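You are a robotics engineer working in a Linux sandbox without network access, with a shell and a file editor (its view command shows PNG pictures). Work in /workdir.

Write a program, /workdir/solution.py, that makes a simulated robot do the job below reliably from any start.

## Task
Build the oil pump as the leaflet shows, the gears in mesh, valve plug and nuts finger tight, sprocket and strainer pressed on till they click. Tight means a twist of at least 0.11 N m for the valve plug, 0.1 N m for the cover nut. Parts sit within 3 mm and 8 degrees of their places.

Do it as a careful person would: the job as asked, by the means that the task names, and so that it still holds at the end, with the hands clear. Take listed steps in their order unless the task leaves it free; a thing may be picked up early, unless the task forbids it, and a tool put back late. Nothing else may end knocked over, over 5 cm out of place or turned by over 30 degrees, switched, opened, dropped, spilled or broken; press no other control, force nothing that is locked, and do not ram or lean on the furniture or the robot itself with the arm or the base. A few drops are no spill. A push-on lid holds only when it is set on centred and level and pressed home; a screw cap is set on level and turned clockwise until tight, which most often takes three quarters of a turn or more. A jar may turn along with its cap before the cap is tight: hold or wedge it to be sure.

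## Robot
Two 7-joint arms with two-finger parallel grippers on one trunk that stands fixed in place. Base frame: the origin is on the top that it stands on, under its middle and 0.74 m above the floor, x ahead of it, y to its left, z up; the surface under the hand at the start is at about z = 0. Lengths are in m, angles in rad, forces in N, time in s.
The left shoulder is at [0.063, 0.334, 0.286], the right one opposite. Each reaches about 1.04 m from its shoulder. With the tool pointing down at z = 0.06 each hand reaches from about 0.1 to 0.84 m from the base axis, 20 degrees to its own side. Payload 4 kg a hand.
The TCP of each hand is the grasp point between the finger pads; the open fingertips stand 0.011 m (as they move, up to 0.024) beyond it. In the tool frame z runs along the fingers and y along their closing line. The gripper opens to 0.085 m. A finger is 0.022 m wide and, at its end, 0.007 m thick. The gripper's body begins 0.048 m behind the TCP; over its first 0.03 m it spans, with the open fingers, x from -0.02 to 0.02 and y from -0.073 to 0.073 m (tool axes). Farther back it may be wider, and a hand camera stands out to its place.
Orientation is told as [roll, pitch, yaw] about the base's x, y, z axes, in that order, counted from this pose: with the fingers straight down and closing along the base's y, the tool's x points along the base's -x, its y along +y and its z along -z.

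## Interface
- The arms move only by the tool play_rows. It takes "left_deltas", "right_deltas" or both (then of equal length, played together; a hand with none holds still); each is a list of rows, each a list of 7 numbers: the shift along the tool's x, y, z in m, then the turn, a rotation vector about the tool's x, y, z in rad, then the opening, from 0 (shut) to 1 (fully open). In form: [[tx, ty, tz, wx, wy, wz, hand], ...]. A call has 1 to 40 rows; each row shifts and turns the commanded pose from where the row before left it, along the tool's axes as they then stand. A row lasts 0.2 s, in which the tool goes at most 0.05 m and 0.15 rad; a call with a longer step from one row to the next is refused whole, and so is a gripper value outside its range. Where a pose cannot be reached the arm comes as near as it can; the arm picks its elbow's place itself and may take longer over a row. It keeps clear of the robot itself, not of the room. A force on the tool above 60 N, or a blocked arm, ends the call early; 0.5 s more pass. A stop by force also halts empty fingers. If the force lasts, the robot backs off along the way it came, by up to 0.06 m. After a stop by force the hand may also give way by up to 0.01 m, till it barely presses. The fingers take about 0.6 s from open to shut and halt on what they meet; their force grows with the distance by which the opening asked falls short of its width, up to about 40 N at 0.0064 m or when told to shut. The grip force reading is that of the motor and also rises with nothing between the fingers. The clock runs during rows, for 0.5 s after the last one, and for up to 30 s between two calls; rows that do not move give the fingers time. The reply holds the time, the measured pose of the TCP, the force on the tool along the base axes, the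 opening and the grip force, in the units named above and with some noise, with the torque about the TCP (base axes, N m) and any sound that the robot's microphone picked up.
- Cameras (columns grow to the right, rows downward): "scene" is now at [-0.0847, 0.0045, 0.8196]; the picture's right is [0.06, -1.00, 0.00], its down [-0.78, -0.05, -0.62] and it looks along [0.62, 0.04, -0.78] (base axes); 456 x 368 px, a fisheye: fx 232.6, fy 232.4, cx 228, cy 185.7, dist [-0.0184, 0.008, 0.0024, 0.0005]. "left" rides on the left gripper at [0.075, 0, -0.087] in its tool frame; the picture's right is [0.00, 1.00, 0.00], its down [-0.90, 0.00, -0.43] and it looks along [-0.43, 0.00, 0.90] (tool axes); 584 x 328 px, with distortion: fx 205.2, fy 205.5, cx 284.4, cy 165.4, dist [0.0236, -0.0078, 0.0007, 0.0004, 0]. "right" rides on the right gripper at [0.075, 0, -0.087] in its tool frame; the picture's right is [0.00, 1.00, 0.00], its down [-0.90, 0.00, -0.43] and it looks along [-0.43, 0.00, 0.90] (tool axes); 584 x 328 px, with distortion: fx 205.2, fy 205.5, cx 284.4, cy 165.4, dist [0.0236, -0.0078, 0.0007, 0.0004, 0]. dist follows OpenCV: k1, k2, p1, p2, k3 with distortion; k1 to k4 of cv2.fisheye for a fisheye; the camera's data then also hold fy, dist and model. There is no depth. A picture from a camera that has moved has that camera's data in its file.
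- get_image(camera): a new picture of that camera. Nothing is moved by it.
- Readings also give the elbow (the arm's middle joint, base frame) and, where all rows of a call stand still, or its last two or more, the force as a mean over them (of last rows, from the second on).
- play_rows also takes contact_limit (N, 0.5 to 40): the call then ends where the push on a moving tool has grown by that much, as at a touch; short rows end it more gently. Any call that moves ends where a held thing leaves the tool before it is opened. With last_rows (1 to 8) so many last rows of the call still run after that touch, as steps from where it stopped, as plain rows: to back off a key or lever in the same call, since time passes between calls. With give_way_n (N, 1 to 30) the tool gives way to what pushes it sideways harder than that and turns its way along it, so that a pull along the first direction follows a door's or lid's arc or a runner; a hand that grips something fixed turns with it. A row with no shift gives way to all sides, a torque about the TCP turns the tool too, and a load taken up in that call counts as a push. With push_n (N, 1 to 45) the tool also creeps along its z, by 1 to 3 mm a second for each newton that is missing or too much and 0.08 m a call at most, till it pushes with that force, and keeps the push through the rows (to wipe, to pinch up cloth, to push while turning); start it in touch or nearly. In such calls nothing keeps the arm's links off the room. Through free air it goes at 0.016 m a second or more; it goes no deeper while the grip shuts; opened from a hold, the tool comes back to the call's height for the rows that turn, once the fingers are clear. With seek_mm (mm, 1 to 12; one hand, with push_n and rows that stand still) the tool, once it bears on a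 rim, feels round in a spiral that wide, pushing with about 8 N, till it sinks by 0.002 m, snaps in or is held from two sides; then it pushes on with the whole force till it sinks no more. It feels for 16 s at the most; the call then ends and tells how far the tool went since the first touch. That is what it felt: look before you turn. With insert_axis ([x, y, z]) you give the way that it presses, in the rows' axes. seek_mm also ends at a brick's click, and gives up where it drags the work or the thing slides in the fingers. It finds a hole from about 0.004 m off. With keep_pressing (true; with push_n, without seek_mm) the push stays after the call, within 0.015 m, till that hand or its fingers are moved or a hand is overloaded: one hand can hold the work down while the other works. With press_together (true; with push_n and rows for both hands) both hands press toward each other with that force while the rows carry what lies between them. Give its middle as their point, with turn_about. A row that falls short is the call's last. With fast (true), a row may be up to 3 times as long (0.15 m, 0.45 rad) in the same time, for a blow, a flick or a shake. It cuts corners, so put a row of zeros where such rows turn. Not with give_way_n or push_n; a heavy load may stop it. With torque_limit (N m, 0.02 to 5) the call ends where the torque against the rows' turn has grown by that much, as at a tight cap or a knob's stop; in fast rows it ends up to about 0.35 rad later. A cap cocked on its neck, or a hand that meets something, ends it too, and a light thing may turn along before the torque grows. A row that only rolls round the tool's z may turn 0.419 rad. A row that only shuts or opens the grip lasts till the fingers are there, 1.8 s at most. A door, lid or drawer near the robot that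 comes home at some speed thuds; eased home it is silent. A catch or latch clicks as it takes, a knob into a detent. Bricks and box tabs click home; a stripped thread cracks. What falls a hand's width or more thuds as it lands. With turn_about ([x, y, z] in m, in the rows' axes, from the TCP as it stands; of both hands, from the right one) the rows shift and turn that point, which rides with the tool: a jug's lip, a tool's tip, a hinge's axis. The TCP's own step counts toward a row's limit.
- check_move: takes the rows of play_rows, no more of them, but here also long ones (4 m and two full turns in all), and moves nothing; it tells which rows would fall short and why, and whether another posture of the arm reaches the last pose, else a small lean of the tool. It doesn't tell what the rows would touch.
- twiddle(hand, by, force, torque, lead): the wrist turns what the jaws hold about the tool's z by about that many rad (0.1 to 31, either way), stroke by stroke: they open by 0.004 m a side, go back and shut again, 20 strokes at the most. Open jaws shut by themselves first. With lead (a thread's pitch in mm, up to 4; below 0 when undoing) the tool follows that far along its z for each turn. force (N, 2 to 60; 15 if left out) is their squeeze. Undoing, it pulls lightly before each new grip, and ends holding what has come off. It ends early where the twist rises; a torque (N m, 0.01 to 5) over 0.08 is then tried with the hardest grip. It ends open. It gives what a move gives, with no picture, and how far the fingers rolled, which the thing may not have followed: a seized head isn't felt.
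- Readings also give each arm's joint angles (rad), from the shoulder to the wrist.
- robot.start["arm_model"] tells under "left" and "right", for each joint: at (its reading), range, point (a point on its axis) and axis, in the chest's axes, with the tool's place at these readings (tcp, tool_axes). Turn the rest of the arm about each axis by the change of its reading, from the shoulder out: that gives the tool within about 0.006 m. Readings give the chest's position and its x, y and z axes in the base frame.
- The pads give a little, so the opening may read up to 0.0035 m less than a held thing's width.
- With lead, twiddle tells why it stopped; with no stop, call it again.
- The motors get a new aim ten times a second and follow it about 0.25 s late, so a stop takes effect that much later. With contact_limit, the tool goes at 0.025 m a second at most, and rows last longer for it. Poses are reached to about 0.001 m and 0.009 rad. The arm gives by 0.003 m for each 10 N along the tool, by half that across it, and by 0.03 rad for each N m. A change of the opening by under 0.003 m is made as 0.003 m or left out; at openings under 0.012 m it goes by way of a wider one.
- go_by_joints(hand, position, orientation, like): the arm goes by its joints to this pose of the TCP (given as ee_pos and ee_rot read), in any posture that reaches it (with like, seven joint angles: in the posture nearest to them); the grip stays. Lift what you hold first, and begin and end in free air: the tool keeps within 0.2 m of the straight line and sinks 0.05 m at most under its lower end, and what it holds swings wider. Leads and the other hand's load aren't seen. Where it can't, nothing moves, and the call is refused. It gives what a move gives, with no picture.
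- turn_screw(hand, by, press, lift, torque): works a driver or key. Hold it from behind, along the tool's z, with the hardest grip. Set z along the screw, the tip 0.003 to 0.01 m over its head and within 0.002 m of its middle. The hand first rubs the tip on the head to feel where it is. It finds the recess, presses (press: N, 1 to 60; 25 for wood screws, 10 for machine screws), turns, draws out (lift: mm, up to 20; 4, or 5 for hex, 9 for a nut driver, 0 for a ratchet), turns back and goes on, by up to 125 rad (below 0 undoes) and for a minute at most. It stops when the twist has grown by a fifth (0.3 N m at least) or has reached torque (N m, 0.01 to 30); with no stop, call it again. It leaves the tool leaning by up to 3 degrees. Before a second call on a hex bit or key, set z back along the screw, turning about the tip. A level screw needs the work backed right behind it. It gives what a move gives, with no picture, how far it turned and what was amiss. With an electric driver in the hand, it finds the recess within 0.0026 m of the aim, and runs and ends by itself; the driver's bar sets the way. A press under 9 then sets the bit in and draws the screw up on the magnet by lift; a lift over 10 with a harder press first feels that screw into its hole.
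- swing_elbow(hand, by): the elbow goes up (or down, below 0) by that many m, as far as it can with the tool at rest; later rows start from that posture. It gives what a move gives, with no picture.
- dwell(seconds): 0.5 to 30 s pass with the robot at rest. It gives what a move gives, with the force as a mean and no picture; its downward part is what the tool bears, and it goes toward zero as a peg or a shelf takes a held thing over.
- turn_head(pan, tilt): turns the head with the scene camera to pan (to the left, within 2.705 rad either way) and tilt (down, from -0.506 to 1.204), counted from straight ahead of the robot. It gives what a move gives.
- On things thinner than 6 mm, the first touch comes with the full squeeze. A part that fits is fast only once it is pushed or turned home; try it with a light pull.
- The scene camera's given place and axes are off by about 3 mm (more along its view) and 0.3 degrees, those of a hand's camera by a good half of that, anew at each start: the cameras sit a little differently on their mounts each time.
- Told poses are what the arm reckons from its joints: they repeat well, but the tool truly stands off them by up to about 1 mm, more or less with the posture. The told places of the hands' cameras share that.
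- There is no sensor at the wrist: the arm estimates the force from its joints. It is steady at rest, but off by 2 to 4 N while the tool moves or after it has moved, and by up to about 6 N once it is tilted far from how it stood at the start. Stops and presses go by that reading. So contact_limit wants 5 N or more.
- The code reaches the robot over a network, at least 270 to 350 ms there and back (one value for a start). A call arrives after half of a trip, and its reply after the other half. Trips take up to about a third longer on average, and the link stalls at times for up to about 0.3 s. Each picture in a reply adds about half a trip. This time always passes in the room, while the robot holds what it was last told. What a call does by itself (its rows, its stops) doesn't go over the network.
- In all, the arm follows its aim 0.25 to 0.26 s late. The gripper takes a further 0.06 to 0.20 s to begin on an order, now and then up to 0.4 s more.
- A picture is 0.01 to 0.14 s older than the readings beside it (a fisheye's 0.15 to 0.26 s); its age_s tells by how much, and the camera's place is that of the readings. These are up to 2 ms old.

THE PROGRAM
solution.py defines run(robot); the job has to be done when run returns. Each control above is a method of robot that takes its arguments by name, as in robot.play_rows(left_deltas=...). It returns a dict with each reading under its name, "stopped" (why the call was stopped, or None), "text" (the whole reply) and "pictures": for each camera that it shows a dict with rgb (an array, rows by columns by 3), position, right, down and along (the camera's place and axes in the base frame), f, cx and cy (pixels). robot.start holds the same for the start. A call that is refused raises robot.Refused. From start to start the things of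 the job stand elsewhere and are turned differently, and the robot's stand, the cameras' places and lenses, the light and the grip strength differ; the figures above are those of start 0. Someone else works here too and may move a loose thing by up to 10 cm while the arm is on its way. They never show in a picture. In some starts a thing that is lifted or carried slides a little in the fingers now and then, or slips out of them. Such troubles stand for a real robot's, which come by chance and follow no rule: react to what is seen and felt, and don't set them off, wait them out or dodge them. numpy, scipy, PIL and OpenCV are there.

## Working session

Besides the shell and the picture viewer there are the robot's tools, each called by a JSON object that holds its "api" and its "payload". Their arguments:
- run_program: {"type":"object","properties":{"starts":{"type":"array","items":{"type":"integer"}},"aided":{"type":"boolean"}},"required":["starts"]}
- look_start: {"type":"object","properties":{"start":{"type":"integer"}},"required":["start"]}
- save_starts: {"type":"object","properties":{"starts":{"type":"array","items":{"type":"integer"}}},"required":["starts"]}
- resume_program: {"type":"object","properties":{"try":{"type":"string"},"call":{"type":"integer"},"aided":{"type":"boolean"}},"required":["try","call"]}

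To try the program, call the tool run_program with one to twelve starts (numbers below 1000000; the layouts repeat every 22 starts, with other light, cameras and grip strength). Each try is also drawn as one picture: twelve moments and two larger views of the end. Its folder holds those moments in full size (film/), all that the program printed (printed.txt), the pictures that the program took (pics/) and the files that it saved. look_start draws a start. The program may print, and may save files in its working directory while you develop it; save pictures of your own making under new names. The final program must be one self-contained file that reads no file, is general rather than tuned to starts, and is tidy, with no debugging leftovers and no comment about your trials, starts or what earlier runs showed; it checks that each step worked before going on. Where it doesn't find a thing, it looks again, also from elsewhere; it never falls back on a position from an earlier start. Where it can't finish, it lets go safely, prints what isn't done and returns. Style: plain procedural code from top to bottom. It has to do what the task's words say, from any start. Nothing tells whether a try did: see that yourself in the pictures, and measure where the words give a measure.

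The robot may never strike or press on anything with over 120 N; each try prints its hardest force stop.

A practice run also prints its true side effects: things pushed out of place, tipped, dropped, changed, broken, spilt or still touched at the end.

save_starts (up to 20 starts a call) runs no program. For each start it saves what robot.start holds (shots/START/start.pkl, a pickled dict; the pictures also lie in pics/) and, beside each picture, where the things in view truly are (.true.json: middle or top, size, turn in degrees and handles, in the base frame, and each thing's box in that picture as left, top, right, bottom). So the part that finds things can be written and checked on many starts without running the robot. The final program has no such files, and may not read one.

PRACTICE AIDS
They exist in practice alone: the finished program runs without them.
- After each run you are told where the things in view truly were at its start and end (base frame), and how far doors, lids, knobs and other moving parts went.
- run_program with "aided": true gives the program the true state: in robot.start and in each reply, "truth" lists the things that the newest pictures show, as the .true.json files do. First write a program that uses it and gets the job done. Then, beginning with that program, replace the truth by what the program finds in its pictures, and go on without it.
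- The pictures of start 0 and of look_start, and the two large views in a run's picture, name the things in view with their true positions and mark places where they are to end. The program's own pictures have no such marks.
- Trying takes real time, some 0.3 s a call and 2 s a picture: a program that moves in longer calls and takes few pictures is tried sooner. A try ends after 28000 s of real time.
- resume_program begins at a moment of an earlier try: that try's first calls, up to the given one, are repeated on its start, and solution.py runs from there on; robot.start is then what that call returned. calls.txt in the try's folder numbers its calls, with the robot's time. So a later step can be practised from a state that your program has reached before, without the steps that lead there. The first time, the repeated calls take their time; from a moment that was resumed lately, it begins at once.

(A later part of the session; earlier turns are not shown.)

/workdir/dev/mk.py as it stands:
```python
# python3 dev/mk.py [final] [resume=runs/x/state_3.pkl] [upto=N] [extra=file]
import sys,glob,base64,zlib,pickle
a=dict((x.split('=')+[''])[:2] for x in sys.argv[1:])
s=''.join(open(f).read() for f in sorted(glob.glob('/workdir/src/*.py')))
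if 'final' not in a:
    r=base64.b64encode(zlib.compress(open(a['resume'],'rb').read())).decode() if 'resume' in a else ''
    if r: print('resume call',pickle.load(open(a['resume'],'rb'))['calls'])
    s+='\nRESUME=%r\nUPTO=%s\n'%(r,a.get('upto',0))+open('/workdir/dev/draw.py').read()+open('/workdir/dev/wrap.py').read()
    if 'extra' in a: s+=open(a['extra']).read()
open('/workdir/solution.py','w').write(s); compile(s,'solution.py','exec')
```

```bash
cd /workdir; python3 dev/mk.py; du -sh runs; df -h /workdir | tail -1
```

```text
3.9G	runs
/dev/vda        252G  5.4G   76G   7% /
```

{"api": "run_program", "payload": {"starts": [143,144,145,146,147,148,149,150,151,152,153], "aided": true}}

```text
start 143: the program ran to its end; ended at 2202 s after 759 calls; force stops 0; side effects: none; picture: runs/034_start143/film.png
truly, at the start (base frame, m): idler gear middle [0.406, -0.042, 0.012], turned -80.0 degrees; drive gear middle [0.441, -0.106, 0.037], turned 23.0 degrees; relief piston middle [0.319, -0.519, 0.012], turned -78.0 degrees; red gasket middle [0.395, 0.032, 0.017], turned -98.0 degrees; pump cover middle [0.396, -0.226, 0.016], turned -141.0 degrees; cover nut middle [0.368, -0.318, 0.005], turned 137.0 degrees; cover nut middle [0.338, -0.12, 0.015], turned 3.0 degrees; cover nut middle [0.276, -0.358, 0.017], turned -166.0 degrees; drive sprocket middle [0.383, -0.478, 0.01], turned -41.0 degrees; pickup strainer middle [0.145, 0.117, 0.016], turned -153.0 degrees; cover rest middle [0.379, -0.377, 0.008], turned -90.0 degrees; leaflet middle [0.596, -0.235, 0.133], turned -95.0 degrees; valve block middle [0.247, -0.422, 0.012], turned -82.0 degrees; gasket rest middle [0.395, 0.032, 0.008], turned -98.0 degrees; gear block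 middle [0.257, 0.103, 0.008], turned -90.0 degrees
truly, at the end (base frame, m): drive gear middle [0.287, -0.146, 0.054], turned 19.0 degrees; red gasket middle [0.287, -0.162, 0.053], turned -90.0 degrees; pump cover middle [0.287, -0.162, 0.064], turned -90.0 degrees; valve plug middle [0.287, -0.244, 0.069], turned 30.0 degrees; cover nut middle [0.258, -0.124, 0.068], turned -5.0 degrees; cover nut middle [0.316, -0.2, 0.068], turned -141.0 degrees; cover nut middle [0.258, -0.2, 0.068], turned 51.0 degrees; drive sprocket middle [0.287, -0.146, 0.084], turned -16.0 degrees; pickup strainer middle [0.287, -0.07, 0.057], turned -40.0 degrees
clock 2202 cpu 127 calls 759 placed 14 setbacks 2

start 144: the program ran to its end; ended at 1922 s after 611 calls; force stops 0; side effects: none; picture: runs/034_start144/film.png
truly, at the start (base frame, m): idler gear middle [0.273, 0.261, 0.012], turned -178.0 degrees; drive gear middle [0.093, -0.013, 0.037], turned -90.0 degrees; relief spring middle [0.344, -0.026, 0.012], turned 85.0 degrees; red gasket middle [0.35, 0.082, 0.017], turned -91.0 degrees; pump cover middle [0.376, -0.311, 0.026], turned 15.0 degrees; valve plug middle [0.093, -0.163, 0.011], turned 38.0 degrees; cover nut middle [0.279, -0.294, 0.005], turned -104.0 degrees; cover nut middle [0.311, -0.035, 0.005], turned 131.0 degrees; cover nut middle [0.35, -0.468, 0.005], turned 137.0 degrees; cover nut middle [0.307, -0.422, 0.005], turned -48.0 degrees; drive sprocket middle [0.389, -0.209, 0.01], turned -91.0 degrees; pickup strainer middle [0.365, -0.13, 0.016], turned 145.0 degrees; leaflet middle [0.559, -0.083, 0.133], turned -91.0 degrees; gasket rest middle [0.35, 0.082, 0.008], turned -91.0 degrees; cover rest middle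 [0.362, -0.339, 0.008], turned -77.0 degrees; valve block middle [0.212, -0.377, 0.012], turned -90.0 degrees
truly, at the end (base frame, m): red gasket middle [0.237, -0.112, 0.053], turned -90.0 degrees; pump cover middle [0.237, -0.112, 0.064], turned -90.0 degrees; cover nut middle [0.208, -0.074, 0.068], turned 112.0 degrees; cover nut middle [0.266, -0.074, 0.068], turned -159.0 degrees; drive sprocket middle [0.237, -0.096, 0.084], turned -121.0 degrees; pickup strainer middle [0.237, -0.02, 0.057], turned -145.0 degrees
clock 1922 cpu 125 calls 611 placed 14 setbacks 2

start 145: the program ran to its end; ended at 1909 s after 625 calls; force stops 0; side effects: none; picture: runs/034_start145/film.png
truly, at the start (base frame, m): idler gear middle [0.173, 0.1, 0.012], turned -113.0 degrees; drive gear middle [0.185, -0.162, 0.037], turned 12.0 degrees; relief piston middle [0.399, -0.438, 0.012], turned -166.0 degrees; red gasket middle [0.368, 0.093, 0.017], turned -61.0 degrees; pump cover middle [0.437, -0.225, 0.011], turned -97.0 degrees; cover nut middle [0.464, -0.432, 0.005], turned -58.0 degrees; cover nut middle [0.506, -0.463, 0.005], turned 98.0 degrees; cover nut middle [0.468, -0.373, 0.005], turned -120.0 degrees; drive sprocket middle [0.181, -0.422, 0.01], turned 142.0 degrees; pickup strainer middle [0.167, -0.057, 0.016], turned 74.0 degrees; leaflet middle [0.615, -0.213, 0.133], turned -94.0 degrees; gasket rest middle [0.368, 0.093, 0.008], turned -61.0 degrees; cover rest middle [0.379, -0.377, 0.008], turned -90.0 degrees; valve block middle [0.244, -0.425, 0.012], turned -92.0 degrees; gear block middle [0.257, 0.103, 0.008], turned -90.0 degrees
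truly, at the end (base frame, m): red gasket middle [0.288, -0.162, 0.053], turned -90.0 degrees; pump cover middle [0.287, -0.162, 0.064], turned -90.0 degrees; valve plug middle [0.287, -0.244, 0.069], turned 104.0 degrees; cover nut middle [0.316, -0.2, 0.068], turned -95.0 degrees; cover nut middle [0.258, -0.2, 0.068], turned 113.0 degrees; cover nut middle [0.258, -0.124, 0.068], turned 26.0 degrees; drive sprocket middle [0.287, -0.146, 0.084], turned 152.0 degrees; pickup strainer middle [0.287, -0.07, 0.057], turned -5.0 degrees
clock 1909 cpu 116 calls 625 placed 14 setbacks 1

start 146: the program ran to its end; ended at 1809 s after 555 calls; force stops 0; side effects: none; picture: runs/034_start146/film.png
truly, at the start (base frame, m): idler gear middle [0.322, -0.071, 0.022], turned 97.0 degrees; drive gear middle [0.149, -0.128, 0.037], turned 142.0 degrees; relief piston middle [0.43, -0.142, 0.012], turned -2.0 degrees; relief spring middle [0.468, -0.192, 0.012], turned 165.0 degrees; red gasket middle [0.398, 0.037, 0.017], turned -109.0 degrees; pump cover middle [0.404, -0.46, 0.02], turned -40.0 degrees; valve plug middle [0.388, -0.286, 0.011], turned -106.0 degrees; cover nut middle [0.23, -0.297, 0.007], turned 148.0 degrees; cover nut middle [0.495, -0.359, 0.005], turned -76.0 degrees; cover nut middle [0.419, -0.206, 0.005], turned -139.0 degrees; drive sprocket middle [0.181, -0.365, 0.01], turned 71.0 degrees; pickup strainer middle [0.401, 0.186, 0.016], turned -25.0 degrees; leaflet middle [0.603, -0.117, 0.133], turned -94.0 degrees; gasket rest middle [0.398, 0.037, 0.008], turned -109.0 degrees; cover rest middle [0.369, -0.379, 0.008], turned -101.0 degrees; valve block middle [0.262, -0.427, 0.012], turned -90.0 degrees
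truly, at the end (base frame, m): pump cover middle [0.287, -0.163, 0.064], turned -90.0 degrees; valve plug middle [0.287, -0.244, 0.069], turned -135.0 degrees; cover nut middle [0.258, -0.2, 0.068], turned 51.0 degrees; cover nut middle [0.316, -0.2, 0.068], turned -67.0 degrees; cover nut middle [0.316, -0.124, 0.068], turned -99.0 degrees; cover nut middle [0.258, -0.124, 0.068], turned 126.0 degrees; drive sprocket middle [0.287, -0.147, 0.084], turned 37.0 degrees; pickup strainer middle [0.287, -0.07, 0.057], turned 1.0 degrees
clock 1809 cpu 102 calls 555 placed 14 setbacks 0

start 147: the program ran to its end; ended at 2306 s after 783 calls; force stops 0; side effects: none; picture: runs/034_start147/film.png
truly, at the start (base frame, m): idler gear middle [0.176, 0.06, 0.022], turned -7.0 degrees; drive gear middle [0.344, 0.255, 0.037], turned 51.0 degrees; red gasket middle [0.291, 0.132, 0.017], turned -92.0 degrees; pump cover middle [0.351, -0.111, 0.011], turned -86.0 degrees; valve plug middle [-0.001, -0.395, 0.011], turned 11.0 degrees; drive sprocket middle [0.301, -0.254, 0.018], turned 128.0 degrees; pickup strainer middle [0.001, 0.142, 0.016], turned 150.0 degrees; leaflet middle [0.518, -0.076, 0.133], turned -88.0 degrees; cover rest middle [0.336, -0.242, 0.008], turned -64.0 degrees; gasket rest middle [0.291, 0.132, 0.008], turned -92.0 degrees; valve block middle [0.162, -0.327, 0.012], turned -90.0 degrees
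truly, at the end (base frame, m): red gasket middle [0.188, -0.062, 0.053], turned -91.0 degrees; pump cover middle [0.187, -0.063, 0.064], turned -90.0 degrees; valve plug middle [0.187, -0.144, 0.069], turned 179.0 degrees; cover nut middle [0.158, -0.1, 0.068], turned -67.0 degrees; cover nut middle [0.158, -0.024, 0.068], turned 126.0 degrees; cover nut middle [0.216, -0.1, 0.068], turned 114.0 degrees; cover nut middle [0.216, -0.024, 0.068], turned 54.0 degrees; drive sprocket middle [0.187, -0.046, 0.084], turned 105.0 degrees; pickup strainer middle [0.187, 0.03, 0.057], turned -94.0 degrees
clock 2306 cpu 172 calls 783 placed 14 setbacks 0

start 148: the program ran to its end; ended at 2083 s after 703 calls; force stops 0; side effects: none; picture: runs/034_start148/film.png
truly, at the start (base frame, m): idler gear middle [0.301, 0.244, 0.012], turned 0.0 degrees; drive gear middle [0.171, 0.004, 0.037], turned 28.0 degrees; relief piston middle [0.425, -0.192, 0.012], turned -33.0 degrees; red gasket middle [0.423, 0.071, 0.017], turned -106.0 degrees; pump cover middle [0.496, -0.438, 0.011], turned -123.0 degrees; cover nut middle [0.293, -0.279, 0.015], turned 159.0 degrees; drive sprocket middle [0.436, -0.244, 0.01], turned 94.0 degrees; pickup strainer middle [0.431, -0.098, 0.016], turned 154.0 degrees; cover rest middle [0.424, -0.36, 0.008], turned -78.0 degrees; valve block middle [0.252, -0.475, 0.012], turned -95.0 degrees; leaflet middle [0.606, -0.127, 0.133], turned -87.0 degrees; gasket rest middle [0.423, 0.071, 0.008], turned -106.0 degrees; gear block middle [0.257, 0.103, 0.008], turned -90.0 degrees
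truly, at the end (base frame, m): pump cover middle [0.287, -0.162, 0.064], turned -90.0 degrees; cover nut middle [0.258, -0.2, 0.068], turned -128.0 degrees; cover nut middle [0.316, -0.124, 0.068], turned -22.0 degrees; cover nut middle [0.258, -0.124, 0.068], turned 111.0 degrees; drive sprocket middle [0.287, -0.146, 0.084], turned 74.0 degrees; pickup strainer middle [0.287, -0.07, 0.057], turned 7.0 degrees
clock 2083 cpu 122 calls 703 placed 14 setbacks 3

start 149: the program ran to its end; ended at 1911 s after 600 calls; force stops 0; side effects: none; picture: runs/034_start149/film.png
truly, at the start (base frame, m): idler gear middle [0.206, -0.134, 0.012], turned 179.0 degrees; drive gear middle [0.143, -0.021, 0.037], turned -118.0 degrees; red gasket middle [0.377, 0.059, 0.017], turned -111.0 degrees; pump cover middle [0.448, -0.095, 0.011], turned -47.0 degrees; cover nut middle [0.298, -0.354, 0.017], turned 11.0 degrees; cover nut middle [0.493, -0.452, 0.005], turned 7.0 degrees; cover nut middle [0.405, -0.446, 0.005], turned -75.0 degrees; cover nut middle [0.407, -0.269, 0.005], turned -96.0 degrees; drive sprocket middle [0.314, -0.579, 0.01], turned -121.0 degrees; pickup strainer middle [0.148, 0.231, 0.016], turned 152.0 degrees; leaflet middle [0.628, -0.179, 0.133], turned -92.0 degrees; cover rest middle [0.379, -0.377, 0.008], turned -90.0 degrees; valve block middle [0.27, -0.424, 0.012], turned -90.0 degrees; gasket rest middle [0.377, 0.059, 0.008], turned -111.0 degrees; gear block middle [0.257, 0.103, 0.008], turned -90.0 degrees
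truly, at the end (base frame, m): pump cover middle [0.287, -0.162, 0.064], turned -90.0 degrees; cover nut middle [0.258, -0.2, 0.068], turned -129.0 degrees; cover nut middle [0.316, -0.124, 0.068], turned 141.0 degrees; cover nut middle [0.258, -0.124, 0.068], turned 126.0 degrees; drive sprocket middle [0.287, -0.146, 0.084], turned -53.0 degrees; pickup strainer middle [0.287, -0.07, 0.057], turned -32.0 degrees
clock 1911 cpu 115 calls 600 placed 14 setbacks 0

start 150: the program ran to its end; ended at 1937 s after 612 calls; force stops 0; side effects: none; picture: runs/034_start150/film.png
truly, at the start (base frame, m): idler spindle middle [0.197, 0.028, 0.023], turned -49.0 degrees; idler gear middle [0.4, -0.143, 0.012], turned 50.0 degrees; drive gear middle [0.434, -0.048, 0.037], turned 87.0 degrees; relief piston middle [0.399, -0.462, 0.012], turned -63.0 degrees; relief spring middle [0.287, -0.55, 0.012], turned -116.0 degrees; red gasket middle [0.423, 0.039, 0.017], turned -89.0 degrees; pump cover middle [0.408, -0.269, 0.027], turned 52.0 degrees; valve plug middle [0.384, -0.55, 0.011], turned 121.0 degrees; cover nut middle [0.193, -0.476, 0.005], turned -48.0 degrees; cover nut middle [0.288, -0.519, 0.017], turned -14.0 degrees; cover nut middle [0.343, -0.407, 0.005], turned 64.0 degrees; drive sprocket middle [0.195, -0.537, 0.01], turned -96.0 degrees; pickup strainer middle [0.4, 0.134, 0.016], turned -175.0 degrees; leaflet middle [0.617, -0.21, 0.133], turned -93.0 degrees; gasket rest middle [0.423, 0.039, 0.008], turned -89.0 degrees; cover rest middle [0.44, -0.268, 0.008], turned -126.0 degrees
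truly, at the end (base frame, m): pump cover middle [0.288, -0.162, 0.064], turned -90.0 degrees; cover nut middle [0.316, -0.124, 0.068], turned -97.0 degrees; cover nut middle [0.258, -0.124, 0.068], turned -6.0 degrees; cover nut middle [0.258, -0.2, 0.068], turned 172.0 degrees; drive sprocket middle [0.287, -0.147, 0.084], turned -75.0 degrees; pickup strainer middle [0.287, -0.07, 0.057], turned -24.0 degrees
clock 1937 cpu 111 calls 612 placed 14 setbacks 2

start 151: the program ran to its end; ended at 2254 s after 777 calls; force stops 0; side effects: none; picture: runs/034_start151/film.png
truly, at the start (base frame, m): idler spindle middle [0.188, -0.173, 0.023], turned -153.0 degrees; idler gear middle [0.451, -0.035, 0.012], turned 134.0 degrees; drive gear middle [0.34, 0.162, 0.037], turned -138.0 degrees; relief piston middle [0.385, -0.07, 0.012], turned 121.0 degrees; relief spring middle [0.439, -0.096, 0.012], turned 22.0 degrees; red gasket middle [0.358, 0.023, 0.017], turned -97.0 degrees; pump cover middle [0.451, -0.451, 0.021], turned -1.0 degrees; valve plug middle [0.423, -0.28, 0.011], turned 137.0 degrees; cover nut middle [0.239, -0.185, 0.015], turned 104.0 degrees; cover nut middle [0.296, -0.538, 0.005], turned -21.0 degrees; cover nut middle [0.398, -0.226, 0.005], turned 158.0 degrees; cover nut middle [0.207, -0.299, 0.005], turned -71.0 degrees; drive sprocket middle [0.169, -0.535, 0.022], turned 27.0 degrees; pickup strainer middle [0.131, 0.006, 0.016], turned -55.0 degrees; leaflet middle [0.617, -0.151, 0.133], turned -94.0 degrees; cover rest middle [0.442, -0.398, 0.008], turned -84.0 degrees
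truly, at the end (base frame, m): pump cover middle [0.287, -0.163, 0.064], turned -90.0 degrees; cover nut middle [0.258, -0.2, 0.068], turned -7.0 degrees; cover nut middle [0.316, -0.124, 0.068], turned -157.0 degrees; cover nut middle [0.258, -0.124, 0.068], turned 8.0 degrees; drive sprocket middle [0.287, -0.147, 0.084], turned 127.0 degrees; pickup strainer middle [0.287, -0.07, 0.057], turned -141.0 degrees
clock 2254 cpu 136 calls 777 placed 14 setbacks 2

start 152: the program ran to its end; ended at 1865 s after 580 calls; force stops 0; side effects: none; picture: runs/034_start152/film.png
truly, at the start (base frame, m): idler gear middle [0.474, 0.048, 0.03], turned -146.0 degrees; drive gear middle [0.208, -0.195, 0.037], turned 105.0 degrees; relief piston middle [0.365, -0.319, 0.012], turned -28.0 degrees; relief spring middle [0.287, -0.294, 0.012], turned 140.0 degrees; red gasket middle [0.44, 0.033, 0.017], turned -126.0 degrees; pump cover middle [0.464, -0.155, 0.011], turned 74.0 degrees; valve plug middle [0.288, -0.486, 0.011], turned 52.0 degrees; cover nut middle [0.408, -0.28, 0.005], turned -176.0 degrees; cover nut middle [0.382, -0.193, 0.005], turned 175.0 degrees; drive sprocket middle [0.413, -0.459, 0.015], turned 126.0 degrees; pickup strainer middle [0.144, -0.116, 0.017], turned 14.0 degrees; leaflet middle [0.631, -0.162, 0.133], turned -90.0 degrees; gasket rest middle [0.44, 0.033, 0.008], turned -126.0 degrees; cover rest middle [0.426, -0.407, 0.008], turned -101.0 degrees; valve block middle [0.187, -0.458, 0.012], turned -77.0 degrees; gear block middle [0.257, 0.103, 0.008], turned -90.0 degrees
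truly, at the end (base frame, m): drive gear middle [0.286, -0.146, 0.054], turned 117.0 degrees; red gasket middle [0.287, -0.163, 0.053], turned 90.0 degrees; pump cover middle [0.287, -0.162, 0.064], turned -90.0 degrees; valve plug middle [0.287, -0.244, 0.069], turned 75.0 degrees; cover nut middle [0.258, -0.2, 0.068], turned 171.0 degrees; cover nut middle [0.316, -0.2, 0.068], turned 20.0 degrees; cover nut middle [0.258, -0.124, 0.068], turned 7.0 degrees; drive sprocket middle [0.287, -0.146, 0.084], turned -95.0 degrees; pickup strainer middle [0.287, -0.07, 0.057], turned 69.0 degrees
clock 1865 cpu 111 calls 580 placed 14 setbacks 1

start 153: the program ran to its end; ended at 1974 s after 637 calls; force stops 0; side effects: none; picture: runs/034_start153/film.png
truly, at the start (base frame, m): idler spindle middle [0.423, -0.043, 0.023], turned -66.0 degrees; idler gear middle [0.233, 0.014, 0.028], turned 15.0 degrees; drive gear middle [0.353, 0.221, 0.037], turned 27.0 degrees; relief piston middle [0.422, -0.096, 0.012], turned 165.0 degrees; red gasket middle [0.356, 0.108, 0.017], turned -86.0 degrees; pump cover middle [0.436, -0.353, 0.024], turned -158.0 degrees; valve plug middle [0.449, -0.245, 0.011], turned 138.0 degrees; cover nut middle [0.388, -0.485, 0.005], turned -10.0 degrees; cover nut middle [0.314, -0.271, 0.015], turned 127.0 degrees; pickup strainer middle [0.091, 0.125, 0.016], turned -151.0 degrees; leaflet middle [0.621, -0.143, 0.133], turned -88.0 degrees; cover rest middle [0.377, -0.378, 0.008], turned -102.0 degrees; valve block middle [0.262, -0.427, 0.012], turned -90.0 degrees; gasket rest middle [0.356, 0.108, 0.008], turned -86.0 degrees; gear block middle [0.259, 0.11, 0.008], turned -90.0 degrees
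truly, at the end (base frame, m): pump cover middle [0.287, -0.162, 0.064], turned -90.0 degrees; cover nut middle [0.316, -0.124, 0.068], turned -114.0 degrees; cover nut middle [0.258, -0.124, 0.068], turned -157.0 degrees; drive sprocket middle [0.287, -0.146, 0.084], turned -57.0 degrees; pickup strainer middle [0.287, -0.07, 0.057], turned 177.0 degrees
clock 1974 cpu 114 calls 637 placed 14 setbacks 1
```

```bash
cd /workdir; python3 dev/sum.py 034 | sed 's/ REFUSED go_by_joints it found no way there; nothing moved/R/g' | cut -c1-420; cat dev/sum.py | head -40
```

```text
034_start143 2201.5s spin:h-1.7 | idle:h0.2 | driv:h0.4 | pist:v[],h0.0 | spri:down,down,SLID@242[ 0.1 -0.3 0.5]t180/0,SLID@247[-0.1 -0.4 0.1]t180/0,v[],h0.0 | plug:down,h-0.3 | gask:h0.2 | cove:h-1.0 | nut:h0.0 | nut:down,h-0.2 | nut:down,h-0.5 | nut:down,h-0.3 | spro:{the fingers didn't close on the sprocket as planned@647},{the sprocket isn't where it was@657},snap,h1.4 | stra:down,SLID@736[ 0.3 2.3 -0.5]t71/72,!!
034_start144 1922.0s spin:h-0.4 | idle:h-1.0 | driv:h-0.1 | pist:v[],h0.0 | spri:v[],h0.0 | plug:{the plug is no longer where it was seen@213},{the plug isn't where it was@223},down,h-0.1 | gask:h-0.5 | cove:h-2.1 | nut:h-1.8 | nut:h-0.2 | nut:h-1.1 | nut:down,h-0.3 | spro:snap,h1.0 | stra:SLID@596[-1.2 3.4 -1.7]t3/0,snap,h0.8
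034_start145 1909.3s spin:h-0.2 | idle:h-0.5 | driv:h0.4 | pist:v[],h0.0 | spri:v[],h0.0 | plug:down,down,!!254R,!!255R,h-0.3 | gask:h-0.3 | cove:h-1.2 | nut:h-1.4 | nut:h-1.1 | nut:h-1.3 | nut:down,{the nut slipped out of the fingers@505},hunt@506,h-0.6 | spro:snap,h-0.5 | stra:snap,h-0.2
034_start146 1808.9s spin:h-0.2 | idle:h-0.1 | driv:h-0.0 | pist:v[],h0.0 | spri:v[],h0.0 | plug:h-0.7 | gask:h-0.4 | cove:h-2.2 | nut:h-0.7 | nut:SLID@346[ 11. -27.7 53. ]t0/0,h-0.9 | nut:h-1.2 | nut:down,!!432R,!!434R,h-1.3 | spro:snap,h0.3 | stra:snap,h-0.2
034_start147 2305.9s spin:h-1.0 | idle:h-0.5 | driv:h0.0 | pist:v[],h0.0 | spri:v[],h0.0 | plug:down,h-0.4 | gask:h-0.9 | cove:h-1.7 | nut:down,h-1.1 | nut:drag@392,drag@418,drag@434,drag@457,drag@473,down,h-0.5 | nut:down,h-0.2 | nut:down,!!635R,!!636R,!!639R,tight-1@641,tight-14@648,h-1.2 | spro:snap,h0.9 | stra:!!728R,!!730R,!!731R,!!733R,tight-80@735,!!741R,!!743R,!!745R,!!746R,tight-78@748,snap,h0.6
034_start148 2083.0s spin:h-2.0 | idle:{the idler gear is no longer where it was seen@86},{the idler gear isn't where it was@94},h-0.4 | driv:h0.1 | pist:v[],h0.0 | spri:v[],h0.0 | plug:down,h-0.7 | gask:h-0.4 | cove:h-1.3 | nut:thud,{the nut slipped out of the fingers@368},down,h-0.6 | nut:down,h-0.7 | nut:h-1.0 | nut:down,!!578R,h-0.8 | spro:snap,h0.4 | stra:!!679R,!!681R,!!682R,snap,h0.6
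034_start149 1910.7s spin:h-1.2 | idle:h0.0 | driv:h0.4 | pist:v[],h0.0 | spri:v[],h0.0 | plug:down,h-0.7 | gask:h-0.8 | cove:h-2.0 | nut:h-1.1 | nut:h-0.4 | nut:h-0.6 | nut:down,h-1.0 | spro:snap,h1.1 | stra:!!578R,!!580R,snap,h0.5
034_start150 1937.2s spin:h-2.0 | idle:h-0.6 | driv:h-0.8 | pist:v[],h0.0 | spri:{the spring is no longer where it was seen@181},{the spring isn't where it was@191},v[],h0.0 | plug:h-0.8 | gask:h-1.5 | cove:h-1.7 | nut:h-0.5 | nut:h-0.4 | nut:down,h-1.3 | nut:tight-18@471,tight-39@477,down,h-1.6 | spro:snap,h0.5 | stra:!!590R,!!592R,snap,h-0.3
034_start151 2253.8s spin:h0.2 | idle:h0.1 | driv:thud,{the drive gear slipped out of the fingers@120},hunt@120,down,sus@184,slid@186,SLID@186[0.4 0.1 2.9]t84/87,!!188R,h1.6 | pist:v[],h0.0 | spri:v[],h0.0 | plug:feel,SLID@313[ 1.9 0.9 -3.6]t0/0,feel,sus@319,slid@321,SLID@321[2.4 0.5 0.8]t0/0,{the plug has slid in the fingers@321},down,SLID@323[2.5 0.6 1.2]t0/0,h-0.1 | gask:h-0.1 | cove:h-1.0 | nut:h-0.0 | nut:h0.3 |
034_start152 1864.9s spin:h-2.6 | idle:h-0.9 | driv:h-0.3 | pist:v[],h0.0 | spri:v[],h0.0 | plug:h-0.4 | gask:h-0.8 | cove:{the cover slipped out of the fingers@282},hunt@282,SLID@308[ 0.4 -0.3 -0.7]t5/0,h-2.2 | nut:h-1.1 | nut:h-0.6 | nut:h-1.1 | nut:down,h-1.1 | spro:snap,h0.9 | stra:snap,h1.4
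034_start153 1973.6s spin:h-0.5 | idle:h-0.6 | driv:h-0.3 | pist:v[],h0.0 | spri:v[],h0.0 | plug:h-0.9 | gask:h-1.0 | cove:h-1.3 | nut:h-0.7 | nut:down,h-0.5 | nut:down,h-1.3 | nut:{the nut is no longer where it was seen@469},down,h-1.0 | spro:snap,h0.7 | stra:down,!!618R,snap,h-0.1
# short summary of runs
import sys,re,glob
for d in sorted(sum([glob.glob('/workdir/runs/%s*'%(a if '_' in a else a+'_')) if '_' not in a else ['/workdir/runs/'+a] for a in sys.argv[1:]],[])):
    out=[];cur=[]
    for l in open(d+'/log.txt'):
        m=re.match(r' *(\d+) +(\S+) +(.*)',l)
        if not m: out.append(l.rstrip()); continue
        n,t,s=m.groups()
        if s.startswith('> feel_in'): cur.append('feel')
        if s.startswith('> set_down'): cur.append('down')
        if s.startswith(('> hunt','> press_on','> screw_off','> hold_by','> drag')): cur.append(s.split()[1]+'@'+n)
        if 'leant' in s or 'REFUSED' in s or 'CRASH' in s: cur.append('!!%s %s'%(n,s[-150:]))
        if 'heard' in s: cur.append(re.search(r'heard: *(\w+)',s)[1])
        if s.startswith('in_hand'):
            m=re.search(r'true-est \[(.*)\] tilt (\S+)/(\S+)',s)
            if m and (max(abs(float(x)) for x in m[1].split())>2.2 or abs(float(m[2])-float(m[3]))>4): cur.append('SLID@%s[%s]t%s/%s'%(n,re.sub(' +',' ',m[1]),m[2],m[3]))
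        if s.startswith('< height_in'): h=s.split()[3]; cur.append('h%.1f'%(float(h)*1e3) if h!='None' else 'hNone')
        if s.startswith('< has_slid') and '= True' in s: cur.append('slid@'+n)
        if s.startswith('valve ['): cur.append('v'+re.sub(' +',' ',s[6:]))
        if s.startswith('SUSPECT 1'): cur.append('sus@'+n)
        if s.startswith('DROP'): cur.append('DROP@'+n)
        if s.startswith('TIGHT route -'): cur.append('tight%.0f@%s'%(1e3*float(s.split()[2]),n))
        if s.startswith('PRINT Trying'): cur.append('{%s@%s}'%(s[20:-1],n))
        if s.startswith('PRINT The'): out.append('%s:%s'%(s.split()[2][:4],','.join(cur))); cur=[]
        elif s.startswith('PRINT St'): out.append(','.join(cur)+' '+s[6:70]); cur=[]
    print(d.split('/')[-1],t+'s',' | '.join(out+cur))
```

```bash
cd /workdir; python3 dev/mk.py final; cp solution.py old/final_ctx10_a.py; wc solution.py; grep -n -i "truth\|open(\|pickle\|import " solution.py; awk 'length>130' solution.py | wc -l; python3 -c "import solution"; python3 -m pyflakes solution.py 2>&1 | head
```

```text
  2061  13311 107159 solution.py
6:import functools
7:import itertools
9:import cv2
10:import numpy as np
11:from scipy import ndimage
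12:from scipy.spatial import cKDTree
13:from scipy.spatial.transform import Rotation
0
python3.13: No module named pyflakes
```

{"api": "run_program", "payload": {"starts": [200,201,202,203,204,205,206,207,208,209,210]}}

```text
start 200: the program ran to its end; ended at 2855 s after 1033 calls; force stops 0; side effects: none; picture: runs/035_start200/film.png
truly, at the start (base frame, m): idler spindle middle [0.352, 0.145, 0.023], turned -55.0 degrees; idler gear middle [0.299, 0.29, 0.018], turned 138.0 degrees; red gasket middle [0.303, 0.331, 0.025], turned -89.0 degrees; pump cover middle [0.321, -0.179, 0.02], turned -45.0 degrees; drive sprocket middle [0.25, -0.058, 0.016], turned 84.0 degrees; pickup strainer middle [0.006, 0.428, 0.016], turned -126.0 degrees; leaflet middle [0.492, 0.13, 0.133], turned -93.0 degrees; cover rest middle [0.292, -0.09, 0.008], turned -122.0 degrees; valve block middle [0.162, -0.127, 0.012], turned -90.0 degrees; gasket rest middle [0.3, 0.348, 0.008], turned -86.0 degrees
truly, at the end (base frame, m): pump cover middle [0.187, 0.137, 0.064], turned -90.0 degrees; cover nut middle [0.158, 0.176, 0.067], turned 158.0 degrees; cover nut middle [0.216, 0.176, 0.067], turned -42.0 degrees; drive sprocket middle [0.187, 0.153, 0.084], turned 76.0 degrees; pickup strainer middle [0.187, 0.23, 0.057], turned -77.0 degrees
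Trying again: the spindle slipped out of the fingers.
Trying again: the spindle slipped out of the fingers.
The spindle is in place.
The idler gear is in place.
The drive gear is in place.
The piston is in place.
The spring is in place.
Trying again: the plug slipped out of the fingers.
Trying again: the plug slipped out of the fingers.
The plug is in place.
The gasket is in place.
The cover is in place.
The nut is in place.
The nut is in place.
The nut is in place.
The nut is in place.
The sprocket is in place.
Trying again: the strainer is no longer where it was seen.
The strainer is in place.

start 201: the program ran to its end; ended at 2939 s after 1098 calls; force stops 0; side effects: none; picture: runs/035_start201/film.png
truly, at the start (base frame, m): idler gear middle [0.15, 0.107, 0.012], turned 107.0 degrees; drive gear middle [0.181, 0.016, 0.037], turned 117.0 degrees; red gasket middle [0.394, 0.078, 0.017], turned -83.0 degrees; pump cover middle [0.401, -0.214, 0.011], turned -4.0 degrees; valve plug middle [0.414, -0.061, 0.011], turned 50.0 degrees; cover nut middle [0.353, -0.377, 0.01], turned -140.0 degrees; cover nut middle [0.422, -0.567, 0.005], turned 150.0 degrees; cover nut middle [0.409, -0.299, 0.005], turned 163.0 degrees; cover nut middle [0.373, -0.287, 0.005], turned 173.0 degrees; drive sprocket middle [0.383, -0.498, 0.01], turned 162.0 degrees; pickup strainer middle [0.475, 0.208, 0.016], turned -96.0 degrees; leaflet middle [0.61, -0.081, 0.133], turned -86.0 degrees; cover rest middle [0.374, -0.389, 0.008], turned -99.0 degrees; gasket rest middle [0.394, 0.078, 0.008], turned -83.0 degrees; valve block middle [0.262, -0.427, 0.012], turned -90.0 degrees; gear block middle [0.257, 0.103, 0.008], turned -90.0 degrees
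truly, at the end (base frame, m): red gasket middle [0.286, -0.162, 0.053], turned -90.0 degrees; pump cover middle [0.287, -0.163, 0.064], turned -90.0 degrees; valve plug middle [0.287, -0.244, 0.069], turned 0.0 degrees; cover nut middle [0.258, -0.2, 0.068], turned -9.0 degrees; cover nut middle [0.316, -0.2, 0.068], turned 9.0 degrees; cover nut middle [0.258, -0.124, 0.068], turned 67.0 degrees; drive sprocket middle [0.287, -0.147, 0.084], turned -127.0 degrees; pickup strainer middle [0.287, -0.07, 0.057], turned -29.0 degrees
The spindle is in place.
The idler gear is in place.
The drive gear is in place.
Trying again: the piston slipped out of the fingers.
Trying again: the piston slipped out of the fingers.
Trying again: the piston slipped out of the fingers.
The piston is in place.
The spring is in place.
The plug is in place.
The gasket is in place.
Trying again: the cover slipped out of the fingers.
The cover is in place.
The nut is in place.
The nut is in place.
The nut is in place.
The nut is in place.
The sprocket is in place.
The strainer is in place.

start 202: the program ran to its end; ended at 2719 s after 988 calls; force stops 0; side effects: none; picture: runs/035_start202/film.png
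truly, at the start (base frame, m): idler gear middle [0.435, 0.133, 0.012], turned -106.0 degrees; drive gear middle [0.346, 0.253, 0.037], turned 64.0 degrees; relief piston middle [0.393, -0.2, 0.012], turned -30.0 degrees; red gasket middle [0.366, 0.034, 0.017], turned -95.0 degrees; pump cover middle [0.376, -0.39, 0.027], turned -85.0 degrees; cover nut middle [0.344, -0.472, 0.005], turned 30.0 degrees; cover nut middle [0.493, -0.362, 0.005], turned 147.0 degrees; cover nut middle [0.435, -0.262, 0.005], turned -61.0 degrees; drive sprocket middle [0.26, -0.469, 0.022], turned -113.0 degrees; pickup strainer middle [0.453, -0.167, 0.016], turned 151.0 degrees; leaflet middle [0.63, -0.141, 0.133], turned -90.0 degrees; cover rest middle [0.376, -0.39, 0.008], turned -85.0 degrees; valve block middle [0.252, -0.459, 0.012], turned -91.0 degrees; gasket rest middle [0.366, 0.034, 0.008], turned -95.0 degrees; gear block middle [0.257, 0.103, 0.008], turned -90.0 degrees
truly, at the end (base frame, m): red gasket middle [0.287, -0.162, 0.053], turned -90.0 degrees; pump cover middle [0.288, -0.162, 0.064], turned -90.0 degrees; cover nut middle [0.316, -0.124, 0.068], turned 142.0 degrees; cover nut middle [0.258, -0.124, 0.068], turned 22.0 degrees; drive sprocket middle [0.287, -0.146, 0.084], turned -22.0 degrees; pickup strainer middle [0.287, -0.07, 0.057], turned -156.0 degrees
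Trying again: the fingers met something beside the spindle.
Trying again: the fingers didn't close on the spindle as planned.
Trying again: the spindle isn't where it was.
Trying again: the spindle isn't where it was.
Trying again: the spindle isn't where it was.
Trying again: no grip on the spindle was found.
Trying again: the spindle isn't where it was.
Trying again: the spindle isn't where it was.
Trying again: no grip on the spindle was found.
Trying again: no grip on the spindle was found.
Trying again: no grip on the spindle was found.
Trying again: no grip on the spindle was found.
Trying again: no grip on the spindle was found.
The spindle is in place.
Trying again: the idler gear is no longer where it was seen.
Trying again: the idler gear isn't where it was.
The idler gear is in place.
The drive gear is in place.
Trying again: the piston slipped out of the fingers.
Trying again: the piston slipped out of the fingers.
The piston is in place.
The spring is in place.
The plug is in place.
The gasket is in place.
The cover is in place.
Trying again: the nut slipped out of the fingers.
The nut is in place.
The nut is in place.
The nut is in place.
The nut is in place.
The sprocket is in place.
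The strainer is in place.

start 203: the program ran to its end; ended at 1907 s after 624 calls; force stops 0; side effects: none; picture: runs/035_start203/film.png
truly, at the start (base frame, m): idler gear middle [0.338, 0.186, 0.012], turned -84.0 degrees; drive gear middle [0.414, -0.119, 0.037], turned 151.0 degrees; relief piston middle [0.484, -0.401, 0.012], turned 55.0 degrees; red gasket middle [0.428, 0.073, 0.017], turned -120.0 degrees; pump cover middle [0.444, -0.267, 0.011], turned 112.0 degrees; cover nut middle [0.285, -0.322, 0.005], turned 84.0 degrees; cover nut middle [0.533, -0.343, 0.005], turned 131.0 degrees; cover nut middle [0.277, -0.396, 0.017], turned -49.0 degrees; cover nut middle [0.362, -0.277, 0.005], turned -173.0 degrees; drive sprocket middle [0.317, -0.531, 0.013], turned -59.0 degrees; pickup strainer middle [0.136, -0.076, 0.016], turned 83.0 degrees; leaflet middle [0.63, -0.081, 0.133], turned -90.0 degrees; valve block middle [0.263, -0.464, 0.012], turned -94.0 degrees; cover rest middle [0.379, -0.377, 0.008], turned -90.0 degrees; gasket rest middle [0.428, 0.073, 0.008], turned -120.0 degrees; gear block middle [0.257, 0.103, 0.008], turned -90.0 degrees
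truly, at the end (base frame, m): pump cover middle [0.287, -0.162, 0.064], turned -90.0 degrees; cover nut middle [0.258, -0.124, 0.068], turned -37.0 degrees; cover nut middle [0.258, -0.2, 0.068], turned -98.0 degrees; cover nut middle [0.316, -0.124, 0.068], turned -10.0 degrees; drive sprocket middle [0.287, -0.146, 0.084], turned -24.0 degrees; pickup strainer middle [0.287, -0.07, 0.057], turned 7.0 degrees
The spindle is in place.
The idler gear is in place.
The drive gear is in place.
The piston is in place.
The spring is in place.
The plug is in place.
The gasket is in place.
The cover is in place.
The nut is in place.
The nut is in place.
The nut is in place.
The nut is in place.
The sprocket is in place.
The strainer is in place.

start 204: the program ran to its end; ended at 2272 s after 770 calls; force stops 0; side effects: none; picture: runs/035_start204/film.png
truly, at the start (base frame, m): idler gear middle [0.364, -0.034, 0.017], turned -13.0 degrees; drive gear middle [0.247, -0.018, 0.037], turned -125.0 degrees; relief spring middle [0.397, -0.263, 0.012], turned 68.0 degrees; red gasket middle [0.37, 0.076, 0.017], turned -94.0 degrees; pump cover middle [0.412, -0.492, 0.011], turned -63.0 degrees; cover nut middle [0.337, -0.123, 0.015], turned 82.0 degrees; cover nut middle [0.455, -0.362, 0.005], turned -19.0 degrees; cover nut middle [0.319, -0.439, 0.008], turned 88.0 degrees; pickup strainer middle [0.176, 0.217, 0.016], turned 168.0 degrees; leaflet middle [0.606, -0.141, 0.133], turned -93.0 degrees; cover rest middle [0.379, -0.377, 0.008], turned -90.0 degrees; gasket rest middle [0.37, 0.076, 0.008], turned -94.0 degrees; valve block middle [0.272, -0.437, 0.012], turned -91.0 degrees; gear block middle [0.203, 0.12, 0.008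], turned -100.0 degrees
truly, at the end (base frame, m): drive gear middle [0.287, -0.147, 0.054], turned -85.0 degrees; red gasket middle [0.287, -0.161, 0.053], turned -90.0 degrees; pump cover middle [0.287, -0.162, 0.064], turned -89.0 degrees; valve plug middle [0.287, -0.244, 0.069], turned -89.0 degrees; cover nut middle [0.316, -0.2, 0.068], turned -22.0 degrees; cover nut middle [0.258, -0.124, 0.068], turned -160.0 degrees; cover nut middle [0.258, -0.2, 0.068], turned 54.0 degrees; drive sprocket middle [0.287, -0.147, 0.084], turned 104.0 degrees; pickup strainer middle [0.287, -0.07, 0.057], turned -12.0 degrees
The spindle is in place.
The idler gear is in place.
Trying again: the drive gear slipped out of the fingers.
The drive gear is in place.
The piston is in place.
The spring is in place.
The plug is in place.
The gasket is in place.
The cover is in place.
The nut is in place.
The nut is in place.
Trying again: the nut slipped out of the fingers.
The nut is in place.
The nut is in place.
The sprocket is in place.
The strainer is in place.

start 205: the program ran to its end; ended at 1854 s after 572 calls; force stops 0; side effects: none; picture: runs/035_start205/film.png
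truly, at the start (base frame, m): idler gear middle [0.253, 0.312, 0.012], turned -152.0 degrees; drive gear middle [0.099, 0.134, 0.037], turned -133.0 degrees; relief piston middle [0.354, -0.4, 0.012], turned 50.0 degrees; relief spring middle [0.246, -0.22, 0.022], turned 0.0 degrees; red gasket middle [0.34, 0.122, 0.017], turned -105.0 degrees; pump cover middle [0.32, -0.202, 0.02], turned -103.0 degrees; valve plug middle [0.439, -0.412, 0.011], turned 149.0 degrees; cover nut middle [0.309, -0.489, 0.005], turned -162.0 degrees; cover nut middle [0.421, -0.176, 0.005], turned -67.0 degrees; drive sprocket middle [0.214, -0.413, 0.022], turned -2.0 degrees; pickup strainer middle [0.377, -0.026, 0.016], turned 49.0 degrees; leaflet middle [0.557, -0.05, 0.133], turned -93.0 degrees; gasket rest middle [0.34, 0.122, 0.008], turned -105.0 degrees; cover rest middle [0.329, -0.327, 0.008], turned -90.0 degrees; valve block middle [0.181, -0.421, 0.012], turned -103.0 degrees; gear block middle [0.207, 0.153, 0.008], turned -90.0 degrees
truly, at the end (base frame, m): red gasket middle [0.237, -0.112, 0.053], turned -90.0 degrees; pump cover middle [0.237, -0.112, 0.064], turned -90.0 degrees; valve plug middle [0.237, -0.194, 0.069], turned 104.0 degrees; cover nut middle [0.208, -0.15, 0.068], turned 53.0 degrees; cover nut middle [0.266, -0.15, 0.068], turned 143.0 degrees; cover nut middle [0.266, -0.074, 0.068], turned -125.0 degrees; cover nut middle [0.208, -0.074, 0.068], turned -142.0 degrees; drive sprocket middle [0.237, -0.096, 0.084], turned 15.0 degrees; pickup strainer middle [0.237, -0.02, 0.057], turned -1.0 degrees
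The spindle is in place.
The idler gear is in place.
The drive gear is in place.
The piston is in place.
The spring is in place.
The plug is in place.
The gasket is in place.
The cover is in place.
The nut is in place.
The nut is in place.
The nut is in place.
The nut is in place.
The sprocket is in place.
The strainer is in place.

start 206: the program ran to its end; ended at 1941 s after 622 calls; force stops 0; side effects: none; picture: runs/035_start206/film.png
truly, at the start (base frame, m): idler spindle middle [0.392, -0.188, 0.023], turned 55.0 degrees; idler gear middle [0.196, -0.184, 0.012], turned -149.0 degrees; drive gear middle [0.281, -0.028, 0.03], turned 138.0 degrees; relief piston middle [0.478, -0.372, 0.012], turned -179.0 degrees; red gasket middle [0.396, 0.081, 0.017], turned -82.0 degrees; pump cover middle [0.394, -0.073, 0.011], turned -95.0 degrees; valve plug middle [0.397, -0.462, 0.011], turned 52.0 degrees; cover nut middle [0.297, -0.28, 0.015], turned 69.0 degrees; cover nut middle [0.425, -0.54, 0.005], turned 142.0 degrees; drive sprocket middle [0.377, -0.331, 0.01], turned -44.0 degrees; pickup strainer middle [0.181, 0.191, 0.016], turned -88.0 degrees; cover rest middle [0.394, -0.394, 0.008], turned -85.0 degrees; leaflet middle [0.61, -0.138, 0.133], turned -91.0 degrees; valve block middle [0.262, -0.427, 0.012], turned -90.0 degrees; gasket rest middle [0.396, 0.081, 0.008], turned -82.0 degrees; gear block middle [0.257, 0.106, 0.008], turned -90.0 degrees
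truly, at the end (base frame, m): red gasket middle [0.286, -0.161, 0.053], turned -90.0 degrees; pump cover middle [0.287, -0.163, 0.064], turned -90.0 degrees; cover nut middle [0.258, -0.2, 0.068], turned -130.0 degrees; cover nut middle [0.316, -0.124, 0.068], turned -8.0 degrees; cover nut middle [0.258, -0.124, 0.068], turned 22.0 degrees; drive sprocket middle [0.287, -0.147, 0.084], turned -31.0 degrees; pickup strainer middle [0.287, -0.07, 0.057], turned 55.0 degrees
The spindle is in place.
The idler gear is in place.
The drive gear is in place.
The piston is in place.
The spring is in place.
The plug is in place.
The gasket is in place.
The cover is in place.
The nut is in place.
The nut is in place.
The nut is in place.
The nut is in place.
The sprocket is in place.
Trying again: the strainer is no longer where it was seen.
Trying again: the strainer is no longer where it was seen.
The strainer is in place.

start 207: the program ran to its end; ended at 1837 s after 555 calls; force stops 1, the hardest at 60 N; side effects: none; picture: runs/035_start207/film.png
truly, at the start (base frame, m): idler spindle middle [0.321, -0.298, 0.023], turned 141.0 degrees; idler gear middle [0.2, -0.067, 0.012], turned -94.0 degrees; drive gear middle [0.076, 0.067, 0.037], turned -122.0 degrees; relief piston middle [0.469, -0.469, 0.012], turned -101.0 degrees; relief spring middle [0.463, -0.203, 0.012], turned -130.0 degrees; red gasket middle [0.386, 0.053, 0.017], turned -93.0 degrees; pump cover middle [0.365, -0.072, 0.02], turned -177.0 degrees; cover nut middle [0.423, -0.151, 0.005], turned -136.0 degrees; cover nut middle [0.365, -0.447, 0.005], turned 165.0 degrees; cover nut middle [0.45, -0.29, 0.005], turned 160.0 degrees; cover nut middle [0.393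, -0.25, 0.005], turned 71.0 degrees; drive sprocket middle [0.306, -0.494, 0.02], turned 17.0 degrees; pickup strainer middle [0.416, 0.218, 0.016], turned -177.0 degrees; leaflet middle [0.611, -0.13, 0.133], turned -88.0 degrees; cover rest middle [0.379, -0.377, 0.008], turned -90.0 degrees; valve block middle [0.262, -0.427, 0.012], turned -90.0 degrees
truly, at the end (base frame, m): pump cover middle [0.287, -0.162, 0.064], turned -90.0 degrees; drive sprocket middle [0.287, -0.146, 0.084], turned 53.0 degrees; pickup strainer middle [0.287, -0.07, 0.057], turned -9.0 degrees
The spindle is in place.
The idler gear is in place.
The drive gear is in place.
The piston is in place.
The spring is in place.
The plug is in place.
The gasket is in place.
The cover is in place.
The nut is in place.
The nut is in place.
The nut is in place.
The nut is in place.
The sprocket is in place.
The strainer is in place.

start 208: the program ran to its end; ended at 2913 s after 1111 calls; force stops 0; side effects: none; picture: runs/035_start208/film.png
truly, at the start (base frame, m): idler spindle middle [0.241, 0.242, 0.023], turned -83.0 degrees; idler gear middle [0.175, 0.103, 0.012], turned 155.0 degrees; drive gear middle [0.399, -0.078, 0.037], turned -15.0 degrees; relief piston middle [0.389, -0.289, 0.012], turned -48.0 degrees; relief spring middle [0.467, -0.281, 0.012], turned -178.0 degrees; red gasket middle [0.43, 0.058, 0.017], turned -75.0 degrees; pump cover middle [0.44, -0.423, 0.022], turned 121.0 degrees; valve plug middle [0.342, -0.297, 0.011], turned 76.0 degrees; cover nut middle [0.184, -0.481, 0.005], turned 86.0 degrees; cover nut middle [0.397, -0.138, 0.005], turned 81.0 degrees; cover nut middle [0.494, -0.24, 0.005], turned 90.0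 degrees; cover nut middle [0.172, -0.531, 0.005], turned -176.0 degrees; drive sprocket middle [0.17, -0.301, 0.01], turned -59.0 degrees; pickup strainer middle [0.159, -0.049, 0.016], turned -19.0 degrees; leaflet middle [0.631, -0.162, 0.133], turned -90.0 degrees; valve block middle [0.262, -0.427, 0.012], turned -90.0 degrees
truly, at the end (base frame, m): red gasket middle [0.286, -0.162, 0.053], turned -90.0 degrees; pump cover middle [0.288, -0.162, 0.064], turned -90.0 degrees; drive sprocket middle [0.287, -0.146, 0.084], turned -67.0 degrees; pickup strainer middle [0.287, -0.07, 0.057], turned -73.0 degrees
The spindle is in place.
Trying again: the idler gear is no longer where it was seen.
Trying again: the idler gear isn't where it was.
The idler gear is in place.
The drive gear is in place.
Trying again: the piston slipped out of the fingers.
Trying again: the piston isn't where it was.
The piston is in place.
The spring is in place.
The plug is in place.
The gasket is in place.
The cover is in place.
The nut is in place.
The nut is in place.
The nut is in place.
The nut is in place.
The sprocket is in place.
Trying again: the strainer slipped out of the fingers.
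Trying again: the fingers didn't close on the strainer as planned.
The strainer is in place.

start 209: the program ran to its end; ended at 2225 s after 752 calls; force stops 0; side effects: none; picture: runs/035_start209/film.png
truly, at the start (base frame, m): idler gear middle [0.406, -0.042, 0.012], turned -80.0 degrees; drive gear middle [0.441, -0.106, 0.037], turned 23.0 degrees; relief piston middle [0.319, -0.519, 0.012], turned -78.0 degrees; red gasket middle [0.395, 0.032, 0.017], turned -98.0 degrees; pump cover middle [0.396, -0.226, 0.016], turned -141.0 degrees; cover nut middle [0.368, -0.318, 0.005], turned 137.0 degrees; cover nut middle [0.338, -0.12, 0.015], turned 3.0 degrees; cover nut middle [0.276, -0.358, 0.017], turned -166.0 degrees; drive sprocket middle [0.383, -0.478, 0.01], turned -41.0 degrees; pickup strainer middle [0.145, 0.117, 0.016], turned -153.0 degrees; cover rest middle [0.379, -0.377, 0.008], turned -90.0 degrees; valve block middle [0.247, -0.422, 0.012], turned -82.0 degrees; leaflet middle [0.596, -0.235, 0.133], turned -95.0 degrees; gasket rest middle [0.395, 0.032, 0.008], turned -98.0 degrees; gear block middle [0.257, 0.103, 0.008], turned -90.0 degrees
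truly, at the end (base frame, m): red gasket middle [0.287, -0.162, 0.053], turned -89.0 degrees; pump cover middle [0.287, -0.162, 0.064], turned -90.0 degrees; valve plug middle [0.287, -0.244, 0.069], turned 106.0 degrees; cover nut middle [0.258, -0.124, 0.068], turned -53.0 degrees; cover nut middle [0.316, -0.2, 0.068], turned -23.0 degrees; cover nut middle [0.316, -0.124, 0.068], turned -111.0 degrees; cover nut middle [0.258, -0.2, 0.068], turned 114.0 degrees; drive sprocket middle [0.287, -0.146, 0.084], turned 30.0 degrees; pickup strainer middle [0.287, -0.07, 0.057], turned -43.0 degrees
The spindle is in place.
The idler gear is in place.
The drive gear is in place.
The piston is in place.
Trying again: the spring slipped out of the fingers.
The spring is in place.
The plug is in place.
The gasket is in place.
The cover is in place.
The nut is in place.
The nut is in place.
The nut is in place.
Trying again: the nut slipped out of the fingers.
The nut is in place.
The sprocket is in place.
The strainer is in place.

start 210: the program ran to its end; ended at 1897 s after 594 calls; force stops 0; side effects: none; picture: runs/035_start210/film.png
truly, at the start (base frame, m): idler gear middle [0.273, 0.261, 0.012], turned -178.0 degrees; drive gear middle [0.093, -0.013, 0.037], turned -90.0 degrees; relief spring middle [0.344, -0.026, 0.012], turned 85.0 degrees; red gasket middle [0.35, 0.082, 0.017], turned -91.0 degrees; pump cover middle [0.376, -0.311, 0.026], turned 15.0 degrees; cover nut middle [0.279, -0.294, 0.005], turned -104.0 degrees; cover nut middle [0.311, -0.035, 0.005], turned 131.0 degrees; cover nut middle [0.35, -0.468, 0.005], turned 137.0 degrees; cover nut middle [0.307, -0.422, 0.005], turned -48.0 degrees; drive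 sprocket middle [0.389, -0.209, 0.01], turned -91.0 degrees; pickup strainer middle [0.365, -0.13, 0.016], turned 145.0 degrees; leaflet middle [0.559, -0.083, 0.133], turned -91.0 degrees; gasket rest middle [0.35, 0.082, 0.008], turned -91.0 degrees; cover rest middle [0.362, -0.339, 0.008], turned -77.0 degrees; valve block middle [0.212, -0.377, 0.012], turned -90.0 degrees
truly, at the end (base frame, m): red gasket middle [0.237, -0.112, 0.053], turned -90.0 degrees; pump cover middle [0.237, -0.112, 0.064], turned -90.0 degrees; cover nut middle [0.208, -0.074, 0.068], turned 112.0 degrees; cover nut middle [0.266, -0.074, 0.068], turned -126.0 degrees; drive sprocket middle [0.237, -0.096, 0.084], turned -137.0 degrees; pickup strainer middle [0.237, -0.02, 0.057], turned -163.0 degrees
The spindle is in place.
The idler gear is in place.
The drive gear is in place.
The piston is in place.
The spring is in place.
The plug is in place.
The gasket is in place.
The cover is in place.
The nut is in place.
The nut is in place.
The nut is in place.
The nut is in place.
The sprocket is in place.
The strainer is in place.
```

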